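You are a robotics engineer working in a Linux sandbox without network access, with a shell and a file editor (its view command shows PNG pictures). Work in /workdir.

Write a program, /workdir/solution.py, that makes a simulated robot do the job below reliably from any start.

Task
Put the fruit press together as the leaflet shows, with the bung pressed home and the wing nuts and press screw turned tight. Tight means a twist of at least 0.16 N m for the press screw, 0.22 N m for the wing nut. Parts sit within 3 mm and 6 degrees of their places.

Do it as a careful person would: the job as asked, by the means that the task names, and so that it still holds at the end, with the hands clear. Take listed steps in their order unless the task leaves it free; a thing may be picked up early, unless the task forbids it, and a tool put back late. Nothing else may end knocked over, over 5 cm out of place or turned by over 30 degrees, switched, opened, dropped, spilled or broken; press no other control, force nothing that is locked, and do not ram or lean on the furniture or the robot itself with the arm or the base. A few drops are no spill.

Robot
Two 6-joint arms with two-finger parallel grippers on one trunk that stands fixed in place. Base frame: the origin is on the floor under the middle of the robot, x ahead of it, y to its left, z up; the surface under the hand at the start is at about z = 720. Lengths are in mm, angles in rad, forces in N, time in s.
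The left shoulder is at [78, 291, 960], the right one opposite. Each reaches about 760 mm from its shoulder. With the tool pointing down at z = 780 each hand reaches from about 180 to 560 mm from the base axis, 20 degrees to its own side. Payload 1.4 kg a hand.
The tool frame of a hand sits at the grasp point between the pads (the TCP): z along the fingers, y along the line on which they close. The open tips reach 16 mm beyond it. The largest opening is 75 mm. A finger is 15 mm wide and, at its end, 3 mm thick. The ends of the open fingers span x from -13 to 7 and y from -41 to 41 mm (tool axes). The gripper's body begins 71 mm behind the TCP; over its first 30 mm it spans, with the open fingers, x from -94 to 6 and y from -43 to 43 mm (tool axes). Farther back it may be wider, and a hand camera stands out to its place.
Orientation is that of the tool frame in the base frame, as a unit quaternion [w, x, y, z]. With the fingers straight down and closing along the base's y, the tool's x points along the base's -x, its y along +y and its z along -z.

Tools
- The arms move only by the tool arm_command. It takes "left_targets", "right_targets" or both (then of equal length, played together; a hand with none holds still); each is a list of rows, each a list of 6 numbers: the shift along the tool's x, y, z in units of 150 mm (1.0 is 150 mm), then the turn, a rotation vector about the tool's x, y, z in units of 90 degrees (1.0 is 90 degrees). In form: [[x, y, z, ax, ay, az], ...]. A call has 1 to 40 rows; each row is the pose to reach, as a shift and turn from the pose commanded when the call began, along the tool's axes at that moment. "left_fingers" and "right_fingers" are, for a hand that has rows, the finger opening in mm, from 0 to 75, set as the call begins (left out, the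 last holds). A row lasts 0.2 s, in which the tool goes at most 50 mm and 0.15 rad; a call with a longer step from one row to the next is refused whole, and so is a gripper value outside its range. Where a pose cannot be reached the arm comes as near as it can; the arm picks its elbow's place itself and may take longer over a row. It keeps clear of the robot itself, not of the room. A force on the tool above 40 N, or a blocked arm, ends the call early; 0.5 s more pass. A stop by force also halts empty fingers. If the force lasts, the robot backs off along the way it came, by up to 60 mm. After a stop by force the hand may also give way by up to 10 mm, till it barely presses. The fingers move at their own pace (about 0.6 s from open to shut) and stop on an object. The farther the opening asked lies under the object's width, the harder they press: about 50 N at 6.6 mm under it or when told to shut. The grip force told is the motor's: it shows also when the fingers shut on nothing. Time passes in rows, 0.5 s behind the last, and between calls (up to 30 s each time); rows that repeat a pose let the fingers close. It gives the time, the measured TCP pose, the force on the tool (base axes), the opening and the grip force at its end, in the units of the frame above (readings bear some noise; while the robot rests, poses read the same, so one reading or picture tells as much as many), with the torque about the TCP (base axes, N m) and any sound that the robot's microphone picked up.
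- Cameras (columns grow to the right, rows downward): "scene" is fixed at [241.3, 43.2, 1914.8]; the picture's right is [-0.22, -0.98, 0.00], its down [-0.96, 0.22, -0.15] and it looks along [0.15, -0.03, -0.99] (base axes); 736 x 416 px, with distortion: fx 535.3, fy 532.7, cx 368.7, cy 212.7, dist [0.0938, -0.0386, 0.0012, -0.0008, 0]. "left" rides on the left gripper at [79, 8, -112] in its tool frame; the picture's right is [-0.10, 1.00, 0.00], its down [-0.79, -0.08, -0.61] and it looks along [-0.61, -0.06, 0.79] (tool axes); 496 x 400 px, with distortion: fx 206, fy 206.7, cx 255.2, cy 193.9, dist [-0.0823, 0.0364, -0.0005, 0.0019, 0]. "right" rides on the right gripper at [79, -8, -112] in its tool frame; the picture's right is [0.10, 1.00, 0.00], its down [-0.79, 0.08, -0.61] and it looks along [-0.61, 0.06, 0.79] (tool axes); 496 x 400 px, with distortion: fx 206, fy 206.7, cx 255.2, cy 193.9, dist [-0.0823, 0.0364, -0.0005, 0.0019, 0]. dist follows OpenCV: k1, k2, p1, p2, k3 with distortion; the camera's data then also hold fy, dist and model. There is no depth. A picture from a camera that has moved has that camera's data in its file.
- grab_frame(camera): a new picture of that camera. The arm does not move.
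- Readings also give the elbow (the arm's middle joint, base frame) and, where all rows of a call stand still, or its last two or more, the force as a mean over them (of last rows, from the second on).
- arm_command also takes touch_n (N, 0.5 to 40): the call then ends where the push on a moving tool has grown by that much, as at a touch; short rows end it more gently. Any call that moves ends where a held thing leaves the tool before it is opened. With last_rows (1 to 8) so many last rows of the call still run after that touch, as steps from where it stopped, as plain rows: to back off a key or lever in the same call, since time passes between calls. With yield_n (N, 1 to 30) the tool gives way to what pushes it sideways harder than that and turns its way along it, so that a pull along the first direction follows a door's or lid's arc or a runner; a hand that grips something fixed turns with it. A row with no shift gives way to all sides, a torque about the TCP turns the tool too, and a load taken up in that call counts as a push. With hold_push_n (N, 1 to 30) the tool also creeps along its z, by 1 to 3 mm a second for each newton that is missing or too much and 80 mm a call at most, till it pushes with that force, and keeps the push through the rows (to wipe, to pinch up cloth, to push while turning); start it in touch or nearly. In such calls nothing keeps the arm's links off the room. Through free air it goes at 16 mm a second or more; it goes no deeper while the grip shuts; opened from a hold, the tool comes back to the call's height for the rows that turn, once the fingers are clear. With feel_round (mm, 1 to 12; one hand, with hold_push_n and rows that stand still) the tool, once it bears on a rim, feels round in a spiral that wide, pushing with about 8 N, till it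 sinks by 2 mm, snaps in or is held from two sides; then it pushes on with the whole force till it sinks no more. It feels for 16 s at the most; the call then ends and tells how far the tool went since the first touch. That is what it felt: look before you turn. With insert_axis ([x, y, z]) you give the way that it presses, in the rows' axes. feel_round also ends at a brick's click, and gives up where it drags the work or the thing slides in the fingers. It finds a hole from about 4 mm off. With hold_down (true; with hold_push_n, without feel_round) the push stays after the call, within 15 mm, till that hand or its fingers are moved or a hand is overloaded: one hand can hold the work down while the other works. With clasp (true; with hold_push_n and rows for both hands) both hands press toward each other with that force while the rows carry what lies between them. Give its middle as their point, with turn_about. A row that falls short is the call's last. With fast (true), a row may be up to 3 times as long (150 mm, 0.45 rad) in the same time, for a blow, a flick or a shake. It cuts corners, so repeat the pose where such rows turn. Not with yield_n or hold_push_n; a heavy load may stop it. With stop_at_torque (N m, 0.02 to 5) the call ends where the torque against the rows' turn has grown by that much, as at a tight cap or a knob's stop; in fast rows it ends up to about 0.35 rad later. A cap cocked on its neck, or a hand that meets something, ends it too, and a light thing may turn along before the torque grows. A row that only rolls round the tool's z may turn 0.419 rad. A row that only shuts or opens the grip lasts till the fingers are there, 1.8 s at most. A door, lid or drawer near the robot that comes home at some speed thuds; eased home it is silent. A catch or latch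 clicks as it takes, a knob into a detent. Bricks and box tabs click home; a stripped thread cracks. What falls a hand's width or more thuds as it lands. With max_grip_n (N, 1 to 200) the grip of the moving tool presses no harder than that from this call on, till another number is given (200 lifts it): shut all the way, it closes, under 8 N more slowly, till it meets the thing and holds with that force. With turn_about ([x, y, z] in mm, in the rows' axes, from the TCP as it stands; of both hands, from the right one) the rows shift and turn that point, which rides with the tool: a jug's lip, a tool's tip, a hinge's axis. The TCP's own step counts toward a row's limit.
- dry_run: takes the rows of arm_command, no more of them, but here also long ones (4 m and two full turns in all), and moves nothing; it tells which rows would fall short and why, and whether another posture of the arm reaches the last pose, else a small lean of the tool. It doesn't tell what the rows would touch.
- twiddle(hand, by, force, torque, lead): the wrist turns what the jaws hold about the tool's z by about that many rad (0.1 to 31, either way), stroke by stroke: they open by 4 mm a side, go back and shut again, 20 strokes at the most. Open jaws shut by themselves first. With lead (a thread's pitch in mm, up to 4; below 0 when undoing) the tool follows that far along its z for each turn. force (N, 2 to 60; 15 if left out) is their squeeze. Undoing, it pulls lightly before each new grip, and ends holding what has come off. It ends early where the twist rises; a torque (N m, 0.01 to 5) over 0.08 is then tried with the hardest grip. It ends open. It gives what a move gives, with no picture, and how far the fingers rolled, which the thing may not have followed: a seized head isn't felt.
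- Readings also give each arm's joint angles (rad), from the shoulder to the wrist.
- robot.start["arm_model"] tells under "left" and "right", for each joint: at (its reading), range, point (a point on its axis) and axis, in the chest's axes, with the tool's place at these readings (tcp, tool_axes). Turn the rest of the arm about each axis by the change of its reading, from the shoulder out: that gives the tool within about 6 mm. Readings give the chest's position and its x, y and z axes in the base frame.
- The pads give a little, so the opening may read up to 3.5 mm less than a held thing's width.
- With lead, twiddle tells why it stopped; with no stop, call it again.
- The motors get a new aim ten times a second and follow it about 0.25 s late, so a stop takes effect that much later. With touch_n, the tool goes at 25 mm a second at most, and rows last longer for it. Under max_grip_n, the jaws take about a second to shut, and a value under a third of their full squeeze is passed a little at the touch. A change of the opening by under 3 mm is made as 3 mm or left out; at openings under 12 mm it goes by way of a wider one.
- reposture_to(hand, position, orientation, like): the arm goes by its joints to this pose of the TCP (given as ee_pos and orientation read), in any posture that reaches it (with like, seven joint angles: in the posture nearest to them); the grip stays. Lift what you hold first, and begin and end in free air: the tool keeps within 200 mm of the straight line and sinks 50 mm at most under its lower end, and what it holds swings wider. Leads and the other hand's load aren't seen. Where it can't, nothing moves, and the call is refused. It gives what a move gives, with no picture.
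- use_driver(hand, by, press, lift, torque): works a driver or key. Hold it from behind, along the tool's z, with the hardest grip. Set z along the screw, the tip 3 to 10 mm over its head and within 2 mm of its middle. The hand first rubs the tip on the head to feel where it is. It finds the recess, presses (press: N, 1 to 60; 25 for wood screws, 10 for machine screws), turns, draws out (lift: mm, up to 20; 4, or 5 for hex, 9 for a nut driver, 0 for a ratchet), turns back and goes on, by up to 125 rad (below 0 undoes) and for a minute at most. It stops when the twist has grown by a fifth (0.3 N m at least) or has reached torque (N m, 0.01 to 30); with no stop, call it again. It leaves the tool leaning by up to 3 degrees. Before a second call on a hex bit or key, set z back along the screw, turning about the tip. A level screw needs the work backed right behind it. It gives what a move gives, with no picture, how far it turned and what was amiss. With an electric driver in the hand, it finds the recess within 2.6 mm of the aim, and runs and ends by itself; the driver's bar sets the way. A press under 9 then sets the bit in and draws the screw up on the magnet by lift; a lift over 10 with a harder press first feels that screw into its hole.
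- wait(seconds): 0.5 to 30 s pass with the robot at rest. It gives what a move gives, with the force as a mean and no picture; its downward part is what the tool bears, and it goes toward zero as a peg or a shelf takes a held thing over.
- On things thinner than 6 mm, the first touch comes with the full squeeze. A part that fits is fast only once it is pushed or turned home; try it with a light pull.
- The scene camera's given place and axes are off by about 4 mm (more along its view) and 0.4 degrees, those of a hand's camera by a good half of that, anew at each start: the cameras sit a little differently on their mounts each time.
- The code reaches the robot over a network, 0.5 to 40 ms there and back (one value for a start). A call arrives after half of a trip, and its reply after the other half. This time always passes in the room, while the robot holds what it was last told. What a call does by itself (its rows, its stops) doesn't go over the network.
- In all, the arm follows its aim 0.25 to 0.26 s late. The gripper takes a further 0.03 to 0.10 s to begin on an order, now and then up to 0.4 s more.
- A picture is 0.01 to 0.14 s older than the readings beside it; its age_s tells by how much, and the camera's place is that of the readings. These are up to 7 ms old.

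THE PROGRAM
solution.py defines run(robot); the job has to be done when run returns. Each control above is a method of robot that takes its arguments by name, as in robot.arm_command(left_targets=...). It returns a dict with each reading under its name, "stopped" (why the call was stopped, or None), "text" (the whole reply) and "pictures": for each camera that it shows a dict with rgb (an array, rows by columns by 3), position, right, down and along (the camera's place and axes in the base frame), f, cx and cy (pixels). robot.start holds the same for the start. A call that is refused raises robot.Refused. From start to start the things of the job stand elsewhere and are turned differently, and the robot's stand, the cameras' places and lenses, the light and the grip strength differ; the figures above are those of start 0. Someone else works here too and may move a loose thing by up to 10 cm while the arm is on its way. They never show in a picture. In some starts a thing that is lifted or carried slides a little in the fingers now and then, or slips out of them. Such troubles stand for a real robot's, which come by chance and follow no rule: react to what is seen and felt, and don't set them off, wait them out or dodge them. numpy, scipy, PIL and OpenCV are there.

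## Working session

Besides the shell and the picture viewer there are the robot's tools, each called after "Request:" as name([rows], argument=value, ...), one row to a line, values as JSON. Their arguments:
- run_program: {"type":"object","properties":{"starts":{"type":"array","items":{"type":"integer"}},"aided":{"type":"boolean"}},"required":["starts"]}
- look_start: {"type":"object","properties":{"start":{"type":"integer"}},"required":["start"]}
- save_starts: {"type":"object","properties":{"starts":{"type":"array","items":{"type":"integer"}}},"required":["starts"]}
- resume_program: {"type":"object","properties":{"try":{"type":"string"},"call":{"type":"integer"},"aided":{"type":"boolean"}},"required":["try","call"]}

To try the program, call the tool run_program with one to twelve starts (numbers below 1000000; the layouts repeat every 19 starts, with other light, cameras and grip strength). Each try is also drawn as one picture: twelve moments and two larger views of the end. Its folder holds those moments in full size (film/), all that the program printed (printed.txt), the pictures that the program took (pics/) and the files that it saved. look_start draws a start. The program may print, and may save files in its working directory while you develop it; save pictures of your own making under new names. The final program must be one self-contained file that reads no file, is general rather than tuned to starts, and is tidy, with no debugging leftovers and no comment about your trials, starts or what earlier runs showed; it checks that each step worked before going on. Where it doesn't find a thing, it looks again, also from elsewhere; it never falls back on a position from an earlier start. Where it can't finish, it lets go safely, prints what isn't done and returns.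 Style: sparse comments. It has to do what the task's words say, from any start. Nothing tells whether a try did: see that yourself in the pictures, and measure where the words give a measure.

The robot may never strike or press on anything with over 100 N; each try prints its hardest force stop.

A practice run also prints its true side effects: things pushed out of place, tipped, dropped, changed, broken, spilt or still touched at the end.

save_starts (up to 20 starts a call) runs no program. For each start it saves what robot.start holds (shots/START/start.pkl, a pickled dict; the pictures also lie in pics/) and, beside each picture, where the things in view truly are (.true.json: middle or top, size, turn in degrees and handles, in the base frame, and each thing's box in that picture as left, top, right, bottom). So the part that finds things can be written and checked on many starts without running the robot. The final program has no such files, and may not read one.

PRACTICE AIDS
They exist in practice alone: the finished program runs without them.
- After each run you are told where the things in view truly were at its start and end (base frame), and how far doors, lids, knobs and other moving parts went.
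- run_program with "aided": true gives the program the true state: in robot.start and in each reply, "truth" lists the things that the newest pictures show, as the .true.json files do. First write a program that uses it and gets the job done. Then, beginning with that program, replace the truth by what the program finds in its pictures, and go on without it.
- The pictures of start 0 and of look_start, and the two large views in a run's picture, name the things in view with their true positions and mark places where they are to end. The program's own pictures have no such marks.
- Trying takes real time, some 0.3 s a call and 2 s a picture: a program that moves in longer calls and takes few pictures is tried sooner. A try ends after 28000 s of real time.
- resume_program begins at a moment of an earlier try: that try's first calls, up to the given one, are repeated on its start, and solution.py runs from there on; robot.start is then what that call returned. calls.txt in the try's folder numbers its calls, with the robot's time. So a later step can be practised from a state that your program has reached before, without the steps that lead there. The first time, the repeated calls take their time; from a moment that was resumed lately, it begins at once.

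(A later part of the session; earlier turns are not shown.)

```bash
cd /workdir; cat src/f_plan.py src/g_job.py
```

```text
# ---------------------------------------------------------------- planning

# Where on the pads a part is taken (tool x and z), and what that costs.
BITES = ((-2, 3, 0.0), (0, 8, 0.15), (3, 11.5, 0.5), (0, 11.5, 0.5))
NO_WAY = 1e3
ABOVE_ALL = TABLE + 135


class Grasps:
    """All ways to hold a part: tool poses in its frame."""

    def __init__(self, part, room, arm):
        poses, widths, costs = [], [], []
        spins = pose(pointing(0, np.arange(-180, 180, 5.0)))
        for (frame, width, cost), flip, (x, z, extra) in itertools.product(part.holds, (0, 180), BITES):
            ways = frame @ pose(rz(flip)) @ spins @ shift(-x, 0, -z)
            hand = arm.hand_balls(width + 10)
            balls = np.concatenate([carry(ways, hand[:, :3]), np.tile(hand[:, 3:], (len(ways), 1, 1))], -1)
            ways = ways[room.clearance(balls, [Thing(part, np.eye(4))], 3, floor=False) > 2.5]
            poses += list(ways)
            widths += [width] * len(ways)
            costs += [cost + extra] * len(ways)
        self.poses, self.widths, self.costs = np.array(poses), np.array(widths), np.array(costs)


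class Stop:
    """A pose in which a part is put down or taken up. It is reached from above, the last way (entry) in touch."""

    def __init__(self, local, on=None, entry=0.0, lands=None, cost=0.0, spare=8.0):
        self.local, self.on, self.entry, self.cost, self.spare = local, on, entry, cost, spare
        self.lands = lands

    @property
    def where(self):
        return self.local if self.on is None else self.on.pose @ self.local

    @property
    def rise(self):
        return max(self.entry + 24, ABOVE_ALL - self.where[2, 3])


class Planner:
    def __init__(self, room):
        self.room, self.grasps = room, {}
        trunk = Part("trunk", None, 0, 0)
        trunk.slab(300, 800, 0, 215, 0, 0, x=-20)
        self.fixtures = [Thing(trunk.finish(), on_table(0, 0))]

    def obstacles(self, *apart):
        return [thing for thing in self.room.known() if thing not in apart] + self.fixtures

    def clearance(self, arm, q, gap):
        """How far the arm and its load keep from all things, and from the height to which any loose thing reaches."""
        balls = arm.balls(q, gap)[..., :-13, :]
        links = arm.link_balls(q)[..., 5:, :]
        if arm.cargo:
            part = arm.cargo.part
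            points = carry(arm.tool(q) @ arm.cargo.local, np.r_[part.corners, part.spots])
            balls = np.concatenate([balls, np.concatenate([points, 0 * points[..., :1]], -1)], -2)
        balls = np.concatenate([balls, links], -2)
        above = (balls[..., 2] - balls[..., 3]).min(-1) - ABOVE_ALL + 45
        return np.minimum(self.room.clearance(balls, self.obstacles(arm.cargo), 30.0), above)

    def route(self, arm, goal, gap):
        """Corners of a way in joint space that keeps off everything."""
        start, lift = arm.q, np.array([0, -1, 0, 1, 0, 0.0])
        low, high = arm.chain.limits.T + [[0.08], [-0.08]]
        rooms = self.clearance(arm, np.array([start, goal]), gap)
        ends = arm.chain.fk(np.array([start, goal]))

        def clear(corners):
            for a, b in zip([start, *corners], corners):
                path = np.linspace(a, b, int(np.abs(b - a).max() / 0.05) + 3)
                apart = np.linalg.norm(arm.chain.fk(path)[:, None, :3, 3] - ends[:, :3, 3], axis=-1)
                need = np.minimum((rooms - 1.5 + 0.15 * apart).min(1), 22)
                if (self.clearance(arm, path, gap) < need).any():
                    return False
            return True

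        def length(corners):
            return np.linalg.norm(np.diff([start, *corners], axis=0) * [3, 3, 2, 1, 1, 0.7], axis=1).sum()

        def raised(q, by):
            return [np.clip(q + by * lift, low, high)] if by else []

        heights, rng = (0, 0.12, 0.25, 0.45), np.random.default_rng(0)
        ways = sorted((raised(start, a) + raised(goal, b) + [goal] for a in heights for b in heights), key=length)
        middles = np.clip((start + goal) / 2 + 0.35 * lift + rng.normal(0, [0.25, 0.25, 0.3, 0.4, 0.3, 0.5], (120, 6)), low, high)
        ways += sorted((raised(start, rng.choice(heights)) + [q] + raised(goal, rng.choice(heights)) + [goal]
                        for q in middles[middles[:, 2] > 0.5]), key=length)
        for corners in ways:
            if clear(corners):
                return corners
        raise Failed("no free way for the arm")

    def reach_cost(self, arm, tools, rise):
        cost = 0.0
        for height in (0, rise):
            margin = arm.chain.margin(arm.solve(shift(z=height) @ tools, exact=False))
            cost = np.maximum(cost, np.where(margin < 0.07, NO_WAY, 4 * np.maximum(0.35 - margin, 0) ** 2 / 0.35))
        return cost

    def crowd_cost(self, arm, tools, gaps, stop, apart):
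        """What the nearness of other things costs on the way straight up from these tool poses."""
        cost = np.zeros(len(tools))
        for height in np.r_[0, np.arange(12, stop.rise + 20, 25).clip(None, stop.rise)]:
            open_ = np.flatnonzero(cost < NO_WAY)
            if len(open_):
                q = arm.solve(shift(z=height) @ tools[open_], exact=False)
                balls = arm.balls(q, gaps[open_])
                room = self.room.clearance(np.delete(balls, np.s_[-13:-8], 1), self.obstacles(*apart), 20, floor=False)
                floor = (balls[..., 2] - balls[..., 3]).min(1) - TABLE
                price = 1.5 * (1 - room / 20) ** 3 + np.maximum(1 - floor / 4, 0)
                cost[open_] = np.maximum(cost[open_], np.where((room < 0.8) | (floor < 0), NO_WAY, price))
        return cost

    def plan(self, thing, goals, middles, arms, taste=None):
        """The first carry of the cheapest chain of carries: its cost, arm, grasp, width and where it ends."""
        if thing.part not in self.grasps:
            self.grasps[thing.part] = Grasps(thing.part, self.room, arms[0])
        grasps = self.grasps[thing.part]
        poses, widths, costs = grasps.poses, grasps.widths, grasps.costs
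        holder = thing.holder if thing.holder in arms else None
        if holder:
            poses, widths, costs = np.r_[poses, [inv(thing.local)]], np.r_[widths, holder.gap + 2], np.r_[costs, 0]
        n = len(poses)
        stops = [Stop(thing.pose, spare=14), *middles, *goals]
        ends = np.arange(len(stops)) > len(middles)
        puts = [stop.where for stop in stops]
        takes = [where if stop.lands is None else stop.lands for stop, where in zip(stops, puts)]
        edge = np.array([[8, 0, 16, 1], [-5, 0, 16, 1], [-94, 0, -48, 1], [100, 0, -125, 1.0]]).T

        def first_guess(where, stop):
            tools = where @ poses
            above = (tools[:, 2] @ edge).min(1) > TABLE - 0.5
            cost = np.full((len(arms), n), NO_WAY)
            for row, arm in zip(cost, arms):
                row[above] = self.reach_cost(arm, tools[above], stop.rise)
            return cost.ravel()

        table = np.full((2, len(stops), len(arms) * n), NO_WAY)
        for i, stop in enumerate(stops):
            if i:
                table[1, i] = first_guess(puts[i], stop) + stop.cost
            if i and not ends[i]:
                table[0, i] = table[1, i] - stop.cost if stop.lands is None else first_guess(takes[i], stop)
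            elif i and taste:
                table[1, i] += np.concatenate([taste(arm, puts[i] @ poses) for arm in arms])
        if not holder:
            table[0, 0] = first_guess(takes[0], stops[0])
        checked = table >= NO_WAY
        if holder:
            table[0, 1:, n - 1::n] = NO_WAY
            table[0, 0, arms.index(holder) * n + n - 1] = 0
        holding = np.tile(costs, len(arms)) + 2.0
        for _ in range(400):
            reached, chains = np.where(np.arange(len(stops)), NO_WAY, 0.0), []
            for _ in range(3 if middles else 1):
                lifted = reached[:, None] + table[0]
                held = lifted.min(0) + holding
                total = held + table[1]
                reached = total.min(1)
                chains.append((np.where(ends, reached, 2 * NO_WAY), total, lifted))
            last = int(np.argmin([chain[0].min() for chain in chains]))
            cost, i = chains[last][0].min(), chains[last][0].argmin()
            if cost >= NO_WAY:
                return None
            sure = True
            for _, total, lifted in chains[last::-1]:
                g, end = total[i].argmin(), i
                i = lifted[:, g].argmin()
                merit = lifted[i] + holding + table[1, end]
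                for side, row in ((0, i), (1, end)):
                    if not checked[side, row, g]:
                        sure = False
                        batch = np.argsort(np.where(checked[side, row], 2 * NO_WAY, merit))[:120]
                        batch = batch[~checked[side, row, batch] & (merit[batch] < NO_WAY)]
                        checked[side, row, batch] = True
                        for k, arm in enumerate(arms):
                            own = batch[batch // n == k]
                            tools = (takes, puts)[side][row] @ poses[own % n]
                            gaps = widths[own % n] + (stops[row].spare if side else stops[0].spare)
                            table[side, row, own] += self.crowd_cost(arm, tools, gaps, stops[row], [thing])
            if sure:
                dbg("plan", thing.part.name, float(cost), "carries", last + 1, arms[g // n], "tilts", tilt_of(takes[0] @ poses[g % n]), tilt_of(puts[end] @ poses[g % n]), "width", widths[g % n], "to", puts[end])
                return cost, arms[g // n], poses[g % n], widths[g % n], stops[end]
        return None


# ---------------------------------------------------------------- looking and moving

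# Tool place, heading and tilt of the left hand's first looks; the right hand's are their mirror image.
SURVEY = (((340, 400, 1000), 0, 0), ((470, 330, 1010), -25, 22), ((340, 150, 1000), 20, 0),
          ((420, 60, 1010), -15, 28), ((330, 60, 990), -75, 5))
PARK = ((230, 520, 1010), 10, 5)


class Hands:
    def __init__(self, robot):
        self.robot = robot
        self.left, self.right = self.arms = [Arm(robot, side) for side in ("left", "right")]
        self.scene = Mount(robot.start["pictures"]["scene"])
        self.room = room = Room(self.arms)
        self.planner = Planner(room)
        self.base, self.rack, self.cage, self.beam, self.ram, self.strainer, self.block, self.bung, self.leaflet = (
            room.add(make()) for make in
            (make_base, make_rack, make_cage, make_beam, make_ram, make_strainer, make_block, make_bung, make_leaflet))
        stave, nut = make_stave(), make_nut()
        self.staves = [room.add(stave, pocket, self.rack) for pocket in POCKETS]
        self.nuts = [room.add(nut), room.add(nut)]
        self.screw = room.add(make_screw(), pose(rz(90), (0, 0, 4)), self.block)

    def view(self, picture, arm=None):
        mount = arm or self.scene
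        q = arm and arm.chain.ik(camera_pose(picture) @ inv(arm.lens)) - TRAIL * arm.slack
        balls = np.vstack([other.balls(other.q, other.gap) for other in self.arms])
        eye = arm.pose @ arm.lens @ nudge(arm.errors[11:]) if arm else mount.camera(q, mount.errors)
        balls = np.c_[carry(inv(eye), balls[:, :3]), balls[:, 3] + (1.5 if arm else 8)]
        return View(picture, mount, q, balls[np.linalg.norm(balls[:, :3], axis=1) > balls[:, 3] + 25])

    def snap(self, arm=None):
        name = arm.side if arm else "scene"
        return self.view(self.robot.grab_frame(camera=name)["pictures"][name], arm)

    def look(self, arm, at=None):
        """A picture by the hand's camera, laid over a thing. The fixed press corrects the hand's place."""
        arm.correction = np.eye(4)
        view = self.snap(arm)
        given = view.pose
        if at and at.rides(self.base):
            movers = {} if at is self.base else {at: spread(0.5, 0.5, 0.2, az=0.4)}
            self.room.adjust([view], movers, [self.base], reaches=(3.5, 2.5, 1.5))
            dbg("  camera", (view.pose @ inv(given) @ arm.pose - arm.pose)[:3, 3], np.degrees(displacement(given, view.pose)[3:]), *self.room.agreement([view], self.base), movers and at.local)
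            arm.correction = view.pose @ inv(given)
        elif at:
            self.room.adjust([view], {at: spread(2, 2, 0.4, az=0.7)}, reaches=(3.5, 2.5, 1.5))
        return view

    def posture(self, arm, place, yaw, tilt):
        return arm.chain.ik(pose(pointing(arm.sign * yaw, tilt), np.multiply(place, [1, arm.sign, 1])))

    def park(self, arm):
        q = self.posture(arm, *PARK)
        if np.abs(arm.q - q).max() > 0.1:
            arm.sweep(self.planner.route(arm, q, arm.gap))

    def travel(self, arm, q, fingers=None):
        for other in self.arms:
            if other is not arm:
                self.park(other)
        arm.correction = np.eye(4)
        arm.sweep(self.planner.route(arm, q, max(arm.gap, fingers or 0)), fingers=fingers, rest=2)

    def survey(self):
        """Finds all things, and with them the errors of the arms and cameras."""
        room = self.room
        views = [self.view(self.robot.start["pictures"]["scene"])]
        for arm in self.arms:
            arm.sweep([self.posture(arm, *PARK)])
        views.append(self.snap())
        large = [self.base, self.rack, self.cage, self.beam, self.ram, self.strainer, self.block]
        shots = {}
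        for arm in self.arms:
            shots[arm] = []
            for place in SURVEY:
                arm.sweep([self.posture(arm, *place)], fingers=75, rest=2)
                shots[arm].append(self.snap(arm))
            arm.sweep([self.posture(arm, (380, 300, 1030), 0, 15), self.posture(arm, *PARK)])
        for _ in range(3):
            for thing in large:
                if not thing.found:
                    room.search(views, thing)
            for arm in self.arms:
                views += self.align(arm, shots[arm], views, [thing for thing in large if thing.found])
            if all(thing.found for thing in large) and not any(shots.values()):
                break
        if not (self.base.found and all(arm.aligned for arm in self.arms)):
            raise Failed("the press was not found")
        self.find_leaflet(views)
        for thing in large:
            if thing is not self.base and not (thing.found and room.search(views, thing, around(thing.middle, 75))):
                room.search(views, thing)
        room.adjust(views, {thing: spread(5, 5, 0.3, az=2) for thing in large if thing.found}, learn=True)
        sides = [self.base.pose @ pose(rz(yaw)) for yaw in (0, 180)]
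        self.base.put(min(sides, key=lambda M: room.shade(views, carry(M, [DRAIN, 0, FLOOR - 2]))))
        for thing in (*self.nuts, self.bung):
            room.search(views, thing, least=0.33)
        dbg("SURVEY", self)
        return views

    def find_leaflet(self, views):
        middle = self.base.pose[:2, 3] + [190, 150]
        self.leaflet.put(on_table(*middle))
        for half, step, blur in (((130, 260, 18), (14, 14, 4.5), 3.0), ((14, 14, 4), (3, 3, 1), 1.0)):
            x, y, yaw = grid(*map(span, half, step)).T
            poses = self.leaflet.pose @ pose(rz(yaw), np.c_[x, y, 0 * x])
            self.room.choose(self.room.best_views(views, carry(self.leaflet.pose, [50, 0, 110]), 2) + views[1:2],
                             self.leaflet, poses, blur)
        self.room.adjust(views, {self.leaflet: spread(5, 5, az=2)})
        dbg("leaflet", self.leaflet, self.room.agreement(views, self.leaflet))

    def align(self, arm, shots, views, things):
        """Takes from shots those that can be laid over the things, and returns them."""
        room, good = self.room, []
        marks = [member for thing in things for member in room.family(thing)]
        for view in sorted(shots, key=lambda view: -len(room.outline(view, marks)[0])):
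            guide = good or [other for other in views if other.mount is arm]
            errors, doubt = arm.errors, arm.doubt
            if guide:
                room.adjust(guide, {}, marks, reaches=(1.5,), learn=True)
            view.pose = arm.camera(view.q, arm.errors)
            arm.errors, arm.doubt = errors, doubt
            room.swivel(view, marks, 3.5 if guide else 8.0)
            room.adjust([view], {}, marks, reaches=(5, 4, 3, 2))
            fits = np.array([room.agreement([view], thing) for thing in things])
            dbg("  align", arm.side, fits[:, 0] @ fits[:, 1] / (fits[:, 1].sum() + 30), fits.T)
            if fits[:, 0] @ fits[:, 1] / (fits[:, 1].sum() + 30) > 0.42:
                good.append(view)
                shots.remove(view)
                arm.aligned = True
        if good:
            room.adjust(views + good, {thing: spread(5, 5, 0.3, az=2) for thing in things}, marks)
        return good

    def lost(self):
        return [thing for thing in self.room.things if thing.local is None and thing is not self.leaflet]

    def find(self):
        """Looks for the things without a place, from one side after another."""
        for view in self.lookouts() if self.lost() else ():
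            for thing in self.lost():
                if thing.last_seen is None or not self.room.search([view], thing, around(thing.last_seen, 140)):
                    self.room.search([view], thing, least=0.5)
                dbg("FIND", thing)
            dbg_view(self.room, view)
            if not self.lost():
                return
        if self.lost():
            raise Failed(f"the {self.lost()[0].part.name} was not found")

    def lookouts(self):
        """Pictures from where the hands are, from above, and then of what is still unseen of the table."""
        x0, x1, y0, y1 = WORK_AREA
        cells = at_height(grid(np.arange(x0 + 40, x1, 18), np.arange(y0 + 60, y1, 18)), TABLE + 10)
        wanted = np.ones(len(cells))
        for thing in self.lost():
            if thing.last_seen is not None:
                wanted += 30 * (np.linalg.norm((cells - thing.last_seen)[:, :2], axis=1) < 130)
        samples = {arm: self.look(arm) for arm in self.arms}
        yield from samples.values()
        yield self.snap()
        options = []
        for arm, view in samples.items():
            x, y, yaw, tilt = grid([300, 400, 500, 570], [0, 130, 260, 390], [-100, -50, 0, 50, 100], [-15, 15, 40]).T
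            stack = arm.solve(pose(pointing(yaw, tilt), np.c_[x, arm.sign * y, 0 * x + TABLE + 215]))
            stack = stack[arm.chain.margin(stack) > 0.15]
            for q in stack[self.planner.clearance(arm, stack, 75) > 25]:
                view = copy.copy(view)
                view.pose = arm.camera(q, arm.errors)
                seen = np.linalg.norm(cells - view.eye, axis=1) < 420
                seen[seen] = ~self.room.covered(view, cells[seen])
                options.append((arm, q, seen))
        for _ in range(12):
            arm, q, seen = options.pop(np.argmax([wanted @ option[2] for option in options]))
            wanted[seen] *= 0.2
            self.travel(arm, q)
            yield self.look(arm)
```

```bash
cd /workdir; cat src/h_carry.py src/i_steps.py dev/debug.py dev/lib.py exp/e1.py build.sh L dev/j1.py dev/p1.py
```

```text
# ---------------------------------------------------------------- taking and putting

HAND_EDGE = np.array([[8, 0, 16], [-5, 0, 16], [-94, 0, -48.0]])


class Carrier(Hands):
    def spot(self, arm, thing):
        """Looks at a thing that is to be taken, and at its neighbours."""
        room, view = self.room, self.look(arm, thing.holder)
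        if thing.holder is None:
            merit = room.refine([view], thing, reaches=(4, 3, 2, 1.5))
        else:
            room.adjust([view], {thing: spread(0.7, 0.7, 0.5, 1.5, 1.5, 2)}, reaches=(2, 1.5))
            merit = room.merit([view], thing)
        dbg("  spot", thing, merit)
        dbg_view(room, view)
        place = thing.middle
        for other in room.known():
            if other.holder is None and other not in (thing, self.base, self.leaflet):
                if np.linalg.norm(other.middle - place) < 130 + other.part.size and room.absent(view, other):
                    dbg("  absent", other)
                    other.lose()
        if merit < 0.3 and thing.found:
            thing.lose()
        if self.lost():
            raise Failed(f"the {self.lost()[0].part.name} is not where it was")

    def take(self, arm, thing, grasp, width):
        rise, opening = Stop(thing.pose).rise, width + 14
        self.travel(arm, arm.solve(shift(z=rise) @ thing.pose @ grasp), opening)
        top = carry(thing.pose, thing.part.corners)[:, 2].max()
        close = min(top + 8 - carry(thing.pose @ grasp, HAND_EDGE)[:, 2].min(), 45)
        for height in (close, 0):
            planned = thing.pose @ grasp
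            self.spot(arm, thing)
            goal = thing.pose @ grasp
            if np.abs(displacement(planned, goal) * np.repeat([1, 30], 3)).max() > 10:
                raise Failed(f"the {thing.part.name} lies otherwise")
            if not height:
                arm.settle(shift(z=close) @ goal, 1.2, (0, 0, 10))
            arm.line(shift(z=height) @ goal, 20 if height else 8, free=bool(height))
        arm.settle(goal, 1.0, (0, 0, 10), 2, free=False)
        dbg("  at grasp", arm.miss(goal))
        error = offset(inv(arm.pose) @ goal) * [1, 0, 1, 0, 1, 0]
        arm.fingers(0)
        dbg("  gap", arm.gap, width)
        if not -5 < arm.gap - width < 2.5:
            arm.fingers(opening)
            raise Failed(f"the {thing.part.name} was missed")
        thing.holder, thing.local, arm.cargo = arm, nudge(error) @ inv(grasp), thing
        arm.line(shift(z=rise) @ arm.pose, 15, free=False)

    def inspect(self, arm, view):
        """Fits the held thing to the view."""
        room, thing = self.room, arm.cargo
        before = thing.local
        room.adjust([view], {thing: spread_about(arm.pose, thing.pose, x=1.2, y=1, z=1.2, ax=1, ay=4, az=1)})
        fit, count = room.agreement([view], thing)
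        change = offset(thing.local @ inv(before))
        dbg("  in hand", change[:3], np.degrees(change[3:]), fit, count)
        dbg_view(room, view)

    def sight(self, arm, stop):
        """Looks at the held thing and its place together; gives the tool's pose that puts it there."""
        self.inspect(arm, self.look(arm, stop.on))
        return stop.where @ inv(arm.cargo.local)

    def approach(self, arm, stop):
        """Brings the held thing to just above the place where it enters."""
        self.travel(arm, arm.solve(shift(z=stop.rise) @ stop.where @ inv(arm.cargo.local)))
        above = shift(z=stop.entry + 5)
        goal = self.sight(arm, stop)
        arm.line(above @ goal, 12)
        for _ in range(3 if stop.on else 0):
            arm.settle(above @ goal, 0.6, arm.cargo.local[:3, 3])
            goal = self.sight(arm, stop)
            dbg("  off", arm.miss(above @ goal, arm.cargo.local[:3, 3]))
            if np.linalg.norm(arm.miss(goal, arm.cargo.local[:3, 3])[:2]) < 0.9:
                break
        return goal

    def lower(self, arm, goal, entry):
        """Lowers the held thing into its place, feeling round where it catches."""
        point = arm.cargo.local[:3, 3]
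        for height in [h for h in (entry - 7, entry - 25, entry - 52) if h > 3] + [-1.5]:
            arm.line(shift(z=height) @ goal, 5 if height > entry - 10 else 8, free=False)
            dbg("  lower", height, arm.miss(goal, point), arm.force)
            for radius in (1.0, 2.0, 3.0, None):
                left = -arm.miss(goal, point)[2]
                if left < max(height, 0) + 1.8:
                    break
                if radius is None:
                    raise Failed(f"the {arm.cargo.part.name} doesn't go in")
                circle = at_height(np.r_[ngon(radius, 8), [[0, 0]]], max(height, left - 6))
                arm.follow(arm.solve(pose(p=circle) @ goal), push=[0, 0, -2, 0, 0, 0], free=False)
                dbg("  wiggle", radius, arm.miss(goal, point), arm.force)

    def release(self, arm, stop):
        thing = arm.cargo
        arm.relax()
        arm.cargo = None
        thing.put(stop.where if stop.lands is None else stop.lands, stop.on)
        arm.fingers(arm.gap + stop.spare + 1.5)
        arm.line(shift(z=stop.rise) @ arm.pose, 15, free=False)

    def bring(self, thing, goals, middles=(), taste=None):
        """Carries the thing to just above one of the goals, if need be putting it down to take it anew."""
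        for _ in range(6):
            plan = self.planner.plan(thing, goals, middles, self.arms, taste)
            if plan is None:
                raise Failed(f"no way to carry the {thing.part.name}")
            _, arm, grasp, width, stop = plan
            if arm.cargo is None:
                self.take(arm, thing, grasp, width)
            goal = self.approach(arm, stop)
            if stop in goals:
                return arm, stop, goal
            self.lower(arm, goal, stop.entry)
            self.release(arm, stop)
        raise Failed(f"the {thing.part.name} can't be taken the right way")

    def place(self, thing, goals, middles=(), taste=None):
        arm, stop, goal = self.bring(thing, goals, middles, taste)
        self.lower(arm, goal, stop.entry)
        self.release(arm, stop)
        view, seat = self.look(arm, stop.on), thing.pose
        self.room.adjust([view], {thing: spread(0.7, 0.7, 2, 1, 1, 1)})
        error = offset(inv(seat) @ thing.pose)
        dbg("PLACED", thing, error[:3], np.degrees(error[3:]), *self.room.agreement([view], thing))
        dbg_view(self.room, view)
        thing.put(seat, stop.on)

    def withdraw(self):
        """After a mishap: takes the hands straight up, with what they still hold."""
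        for arm in self.arms:
            low = carry(arm.pose, HAND_EDGE)[:, 2].min()
            if arm.cargo and arm.gap < 3:
                arm.cargo.lose()
                arm.cargo = None
            if arm.cargo:
                low = min(low, carry(arm.cargo.pose, arm.cargo.part.corners)[:, 2].min())
            if low < ABOVE_ALL - 10:
                arm.line(shift(z=ABOVE_ALL - low) @ arm.pose, 15, free=False)

    def attempt(self, step, *details):
        for tries_left in range(6, -1, -1):
            try:
                self.withdraw()
                self.find()
                return step(*details)
            except Failed as why:
                dbg("FAILED", why)
                if not tries_left:
                    raise


# ---------------------------------------------------------------- the leaflet's steps

def upright_hand(arm, tools):
    return np.maximum(np.degrees(np.arccos(-tools[:, 2, 2])) - 45, 0) / 15


class Job(Carrier):
    def fit_strainer(self):
        self.place(self.strainer, [Stop(pose(rz(yaw), (0, 0, FLOOR)), self.base, 14) for yaw in (0, 120, 240)])

    def fit_cage(self):
        self.place(self.cage, [Stop(pose(rz(yaw), (0, 0, FLOOR)), self.base, 14) for yaw in (90, -90)])

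    def slot_order(self):
        """The slots that take a stave by its narrow sides come first, while there is room beside them."""
        way = unit((self.cage.middle - self.right.chain.shoulder)[:2])
        along = [(self.cage.pose @ slot)[:2, 0] @ way for slot in SLOTS]
        return [SLOTS[k] for k in np.argsort([-abs(a) - 0.01 * a for a in along])]

    def fit_stave(self, slot):
        seat = self.cage.pose @ slot
        goals = [Stop(shift(z=drop) @ slot @ pose(rz(yaw)), self.cage, 72 - drop, seat @ pose(rz(yaw)), cost, 6)
                 for drop, cost in ((0, 0), (8, 0.3), (18, 1.5)) for yaw in (0, 180)]
        loose = [stave for stave in self.staves if stave.holder is not self.cage]
        pockets = [Stop(pocket, self.rack, 25) for pocket in POCKETS
                   if all(np.linalg.norm((self.rack.pose @ pocket - stave.pose)[:3, 3]) > 15 for stave in loose)]
        loose = [stave for stave in loose if stave.holder is not self.rack][:1] or loose
        dbg("SLOT", heading(seat[:3, 0]))
        dbg_quiet(True)
        for middles in ([], pockets):
            plans = [self.planner.plan(stave, goals, middles, self.arms, upright_hand) for stave in loose]
            costs = [plan[0] if plan else NO_WAY for plan in plans]
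            if min(costs) < 4.6:
                break
        dbg_quiet(False)
        far = [np.linalg.norm(stave.middle - self.right.chain.shoulder) for stave in loose]
        self.place(loose[np.argmin(costs - 0.004 * np.array(far))], goals, pockets, upright_hand)

    def fit_ram(self):
        self.place(self.ram, [Stop(pose(rz(yaw), (0, 0, FLOOR + 20)), self.base, 78) for yaw in (0, 120, 240)])

    def fit_beam(self):
        self.place(self.beam, [Stop(pose(rz(yaw), (0, 0, SHOULDER)), self.base, 30) for yaw in (90, -90)])


import pickle, time, os, sys
np.set_printoptions(precision=2, suppress=True, linewidth=200)
DEV = dict(n=0, calls=0, t=0.0, live=True)
def fmt(a):
    if isinstance(a, (float, np.floating)): return "%.2f" % a
    if isinstance(a, np.ndarray) and a.shape == (4, 4): return "[%.1f %.1f %.1f yaw %.1f slant %.1f]" % (*a[:3, 3], heading(a[:3, 0]), slant(a))
    if isinstance(a, np.ndarray): return str(a).replace("\n", "")
    if isinstance(a, Thing): return a.part.name + (fmt(a.pose) if a.found else "[?]")
    if isinstance(a, Arm): return a.side
    if isinstance(a, Hands): return " ".join(fmt(t) for t in a.room.things if t.part.name != "stave") + "".join("\n  %s %s" % (m.side, fmt(m.errors * np.repeat([1, 57.3, 1, 57.3], [3, 8, 3, 3]))) for m in a.arms)
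    return str(a)
def dbg_quiet(on): DEV['quiet'] = on
def dbg(*a):
    if DEV.get('quiet'): return
    print("%d/%d %.0f" % (DEV["calls"], DEV["n"], DEV["t"]), *map(fmt, a), flush=True, file=DEV.get("log") or sys.stdout)
def overlay(room, v, sc=2, at=None, half=40, text="", things=None, balls=False):
    im = cv2.resize(v.rgb[:, :, ::-1].clip(0, 255).astype(np.uint8), None, fx=sc, fy=sc, interpolation=cv2.INTER_CUBIC)
    P = room.outline(v, room.known() if things is None else things)[0]
    for p in (v.project(P) + .5) * sc - .5: cv2.circle(im, tuple(np.round(p * 8).astype(int)), 6 if sc < 3 else 8, (0, 255, 0), -1, cv2.LINE_AA, 3)
    if balls:
        for b in v.balls:
            if b[2] > 20: cv2.circle(im, tuple(((v.project(carry(v.pose, b[:3])) + .5) * sc).astype(int)), int(b[3] / b[2] * v.focal[0] * sc), (255, 200, 0), 1)
    if at is not None: im = cv2.getRectSubPix(im, (2 * half * sc, 2 * half * sc), tuple((v.project(np.array(at, float)) + .5) * sc))
    if v.mount.side != "scene": im = im[::-1, ::-1]
    im = np.ascontiguousarray(im); cv2.putText(im, str(text), (3, 18), 0, .6, (0, 255, 255), 1); return im
def dbg_view(room, v, text=""):
    cv2.imwrite(DEV.get("dir", ".") + "/o%03d.jpg" % getattr(v, "n", DEV["n"]), overlay(room, v, 3, text="%d %s" % (getattr(v, "n", DEV["n"]), text)), [1, 88])
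class Tap:
    """Records every call and reply, for replay."""
    def __init__(s, robot):
        s.robot, s.start, s.Refused = robot, robot.start, robot.Refused
        DEV["log"] = open("log.txt", "w")
        s.f = open("tape.pkl", "wb"); pickle.dump(robot.start, s.f)
    def __getattr__(s, name):
        def call(**k):
            r = getattr(s.robot, name)(**k)
            DEV["calls"] += 1; DEV["n"] += name == "grab_frame"; DEV["t"] = r.get("time", DEV["t"])
            keep = dict(r) if name == "grab_frame" else {a: b for a, b in r.items() if a != "pictures"}
            pickle.dump((name, k, keep), s.f); s.f.flush()
            if r.get("stopped") or any("reach" in a for a in r): dbg("STOPPED", r.get("stopped"), [b for a, b in r.items() if "reach" in a])
            snd = [(a, b) for a, b in r.items() if "sound" in a or "heard" in a]
            if snd: dbg("SOUND", snd)
            return r
        return call
def tilt_of(M): return "(hd %.0f tilt %.0f)" % (heading(np.cross(M[:3, 1], UP)), np.degrees(np.arctan2(M[2, 0], -M[2, 2]) * -1))
def save_state(h, name):
    th = h.room.things; ref = lambda x: None if x is None else x.side if isinstance(x, Arm) else th.index(x)
    pickle.dump(dict(things=[(t.local, ref(t.holder)) for t in th], scene=(h.scene.errors, h.scene.doubt), dev={k: DEV[k] for k in ("n", "calls", "t")},
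        arms=[{k: (ref(v) if k == "cargo" else v) for k, v in vars(a).items() if k not in ("robot", "chain")} for a in h.arms],
        extra={k: v for k, v in vars(h).items() if k in ("spots",)}), open(name, "wb"))
def load_state(h, name):
    S = pickle.load(open(name, "rb")); th = h.room.things
    ref = lambda x: None if x is None else getattr(h, x) if isinstance(x, str) else th[x]
    for t, (l, o) in zip(th, S["things"]): t.local, t.holder = l, ref(o)
    h.scene.errors, h.scene.doubt = S["scene"]; DEV.update(S["dev"]); vars(h).update(S["extra"])
    for a, d in zip(h.arms, S["arms"]): vars(a).update(d); a.cargo = ref(a.cargo)
import sys,glob,pickle,os,time
os.environ['OMP_NUM_THREADS']=os.environ['OPENBLAS_NUM_THREADS']='1'
for f in sorted(glob.glob('/workdir/src/*.py'))+['/workdir/dev/debug.py']: exec(compile(open(f).read(),f,'exec'))
DEV['dir']='/workdir/tmp'
def sheet(ims,cols,name='a'):
    h=max(i.shape[0] for i in ims); w=max(i.shape[1] for i in ims)
    ims=[np.pad(i,((0,h-i.shape[0]),(0,w-i.shape[1]),(0,0))) for i in ims]
    while len(ims)%cols: ims.append(ims[0]*0)
    cv2.imwrite(f'/workdir/tmp/{name}.png',np.vstack([np.hstack(ims[i:i+cols]) for i in range(0,len(ims),cols)]))
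class End(BaseException): pass
def folder(run,start='*'): return glob.glob(f'/workdir/runs/{int(run):03d}_start{start}')[0]
class Replay:
    class Refused(Exception): pass
    def __init__(s,run,start='*',until=1e9):
        s.f=open(folder(run,start)+'/tape.pkl','rb'); s.start=pickle.load(s.f); s.until=until; DEV.update(n=0,calls=0,t=0.)
    def __getattr__(s,name):
        def call(**k):
            if DEV['calls']>=s.until: raise End('until')
            try: n,_,r=pickle.load(s.f)
            except EOFError: raise End('tape out')
            if n!=name: raise End(f'diverged at {DEV["calls"]}: {name} for {n}')
            DEV['calls']+=1; DEV['n']+=name=='grab_frame'; DEV['t']=r.get('time',DEV['t']); return r
        return call
def tape(run,start='*'):
    f=open(folder(run,start)+'/tape.pkl','rb'); out=[('start',{},pickle.load(f))]
    while True:
        try: out.append(pickle.load(f))
        except EOFError: return out
def run(robot):
    h=Job(Tap(robot)); h.survey(); save_state(h,'survey.pkl')
    try:
        h.attempt(h.fit_strainer); h.attempt(h.fit_cage); save_state(h,'cage.pkl')
        for slot in h.slot_order()[:3]: h.attempt(h.fit_stave,slot)
        h.attempt(h.fit_ram); h.attempt(h.fit_beam); save_state(h,'beam.pkl')
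    except Failed as e: print(e)
#!/bin/bash
# ./build.sh final | ./build.sh EXPERIMENT
cd /workdir
if [ "$1" = final ]; then cat src/*.py | grep -v '^ *dbg' > solution.py; else cat src/*.py dev/debug.py exp/$1.py > solution.py; fi
python3 -m py_compile solution.py && wc -l solution.py
#!/bin/bash
f=$(ls -d /workdir/runs/$(printf %03d $1)_start$2*| head -1)/log.txt
if [ -n "$4" ]; then sed -n "/$3/,/$4/p" $f; else sed -n "/${3:-SURVEY}/,\$p" $f; fi | cut -c1-${W:-170}
from lib import *
def joints(run,st,side,a,b):
    t=tape(run,st); ch=Chain(t[0][2],side); C=ch.fk(np.array(t[0][2][side+'_joint angles'])[JOINTS]); lc=lq=np.zeros(6)
    for i,(n,k,r) in enumerate(t):
        if n=='arm_command' and side+'_targets' in k:
            rows=np.array(k[side+'_targets'])*np.repeat([150,np.pi/2],3); C=C@nudge(rows[-1])
        elif n=='reposture_to' and k['hand']==side: C=pose(Rotation.from_quat(np.roll(k['orientation'],-1)).as_matrix(),k['position'])
        else: continue
        c=np.degrees(ch.ik(C)); q=np.degrees(np.array(r[side+'_joint angles'])[JOINTS])
        if a<=i<=b: print(i,'n%2d'%len(k.get(side+'_targets',[])),'dq',' '.join('%5.1f'%x for x in q-lq),'| c-q',' '.join('%5.2f'%x for x in c-q),'| F',r[side+'_contact_force'],r[side+'_ft_torque'])
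        lc,lq=c,q
    return q
if __name__=='__main__': print(joints(int(sys.argv[1]),sys.argv[2],sys.argv[3],int(sys.argv[4]),int(sys.argv[5])))
from lib import *
import io,contextlib
def state(st):
    f=f'/workdir/tmp/s{st}.pkl'; h=Carrier(Replay(11,st))
    if not os.path.exists(f):
        with contextlib.redirect_stdout(io.StringIO()): h.survey()
        save_state(h,f)
    load_state(h,f); return h
if __name__=='__main__':
  for st in (2,7,8,10):
    h=state(st); b=h.base; print(st)
    for thing,goals in ((h.strainer,[Stop(shift(z=FLOOR),b,14)]),(h.cage,[Stop(pose(rz(a),(0,0,FLOOR)),b,14) for a in (90,-90)]),
        (h.ram,[Stop(shift(z=FLOOR+20),b,52)]),(h.beam,[Stop(pose(rz(a),(0,0,SHOULDER)),b,30) for a in (90,-90)])):
        t=time.time(); p=h.planner.plan(thing,goals,[],h.arms); print('   ',thing.part.name,p is not None,round(time.time()-t,1),len(h.planner.grasps[thing.part].poses))
        thing.put((p[4] if p else goals[0]).where,b)
```

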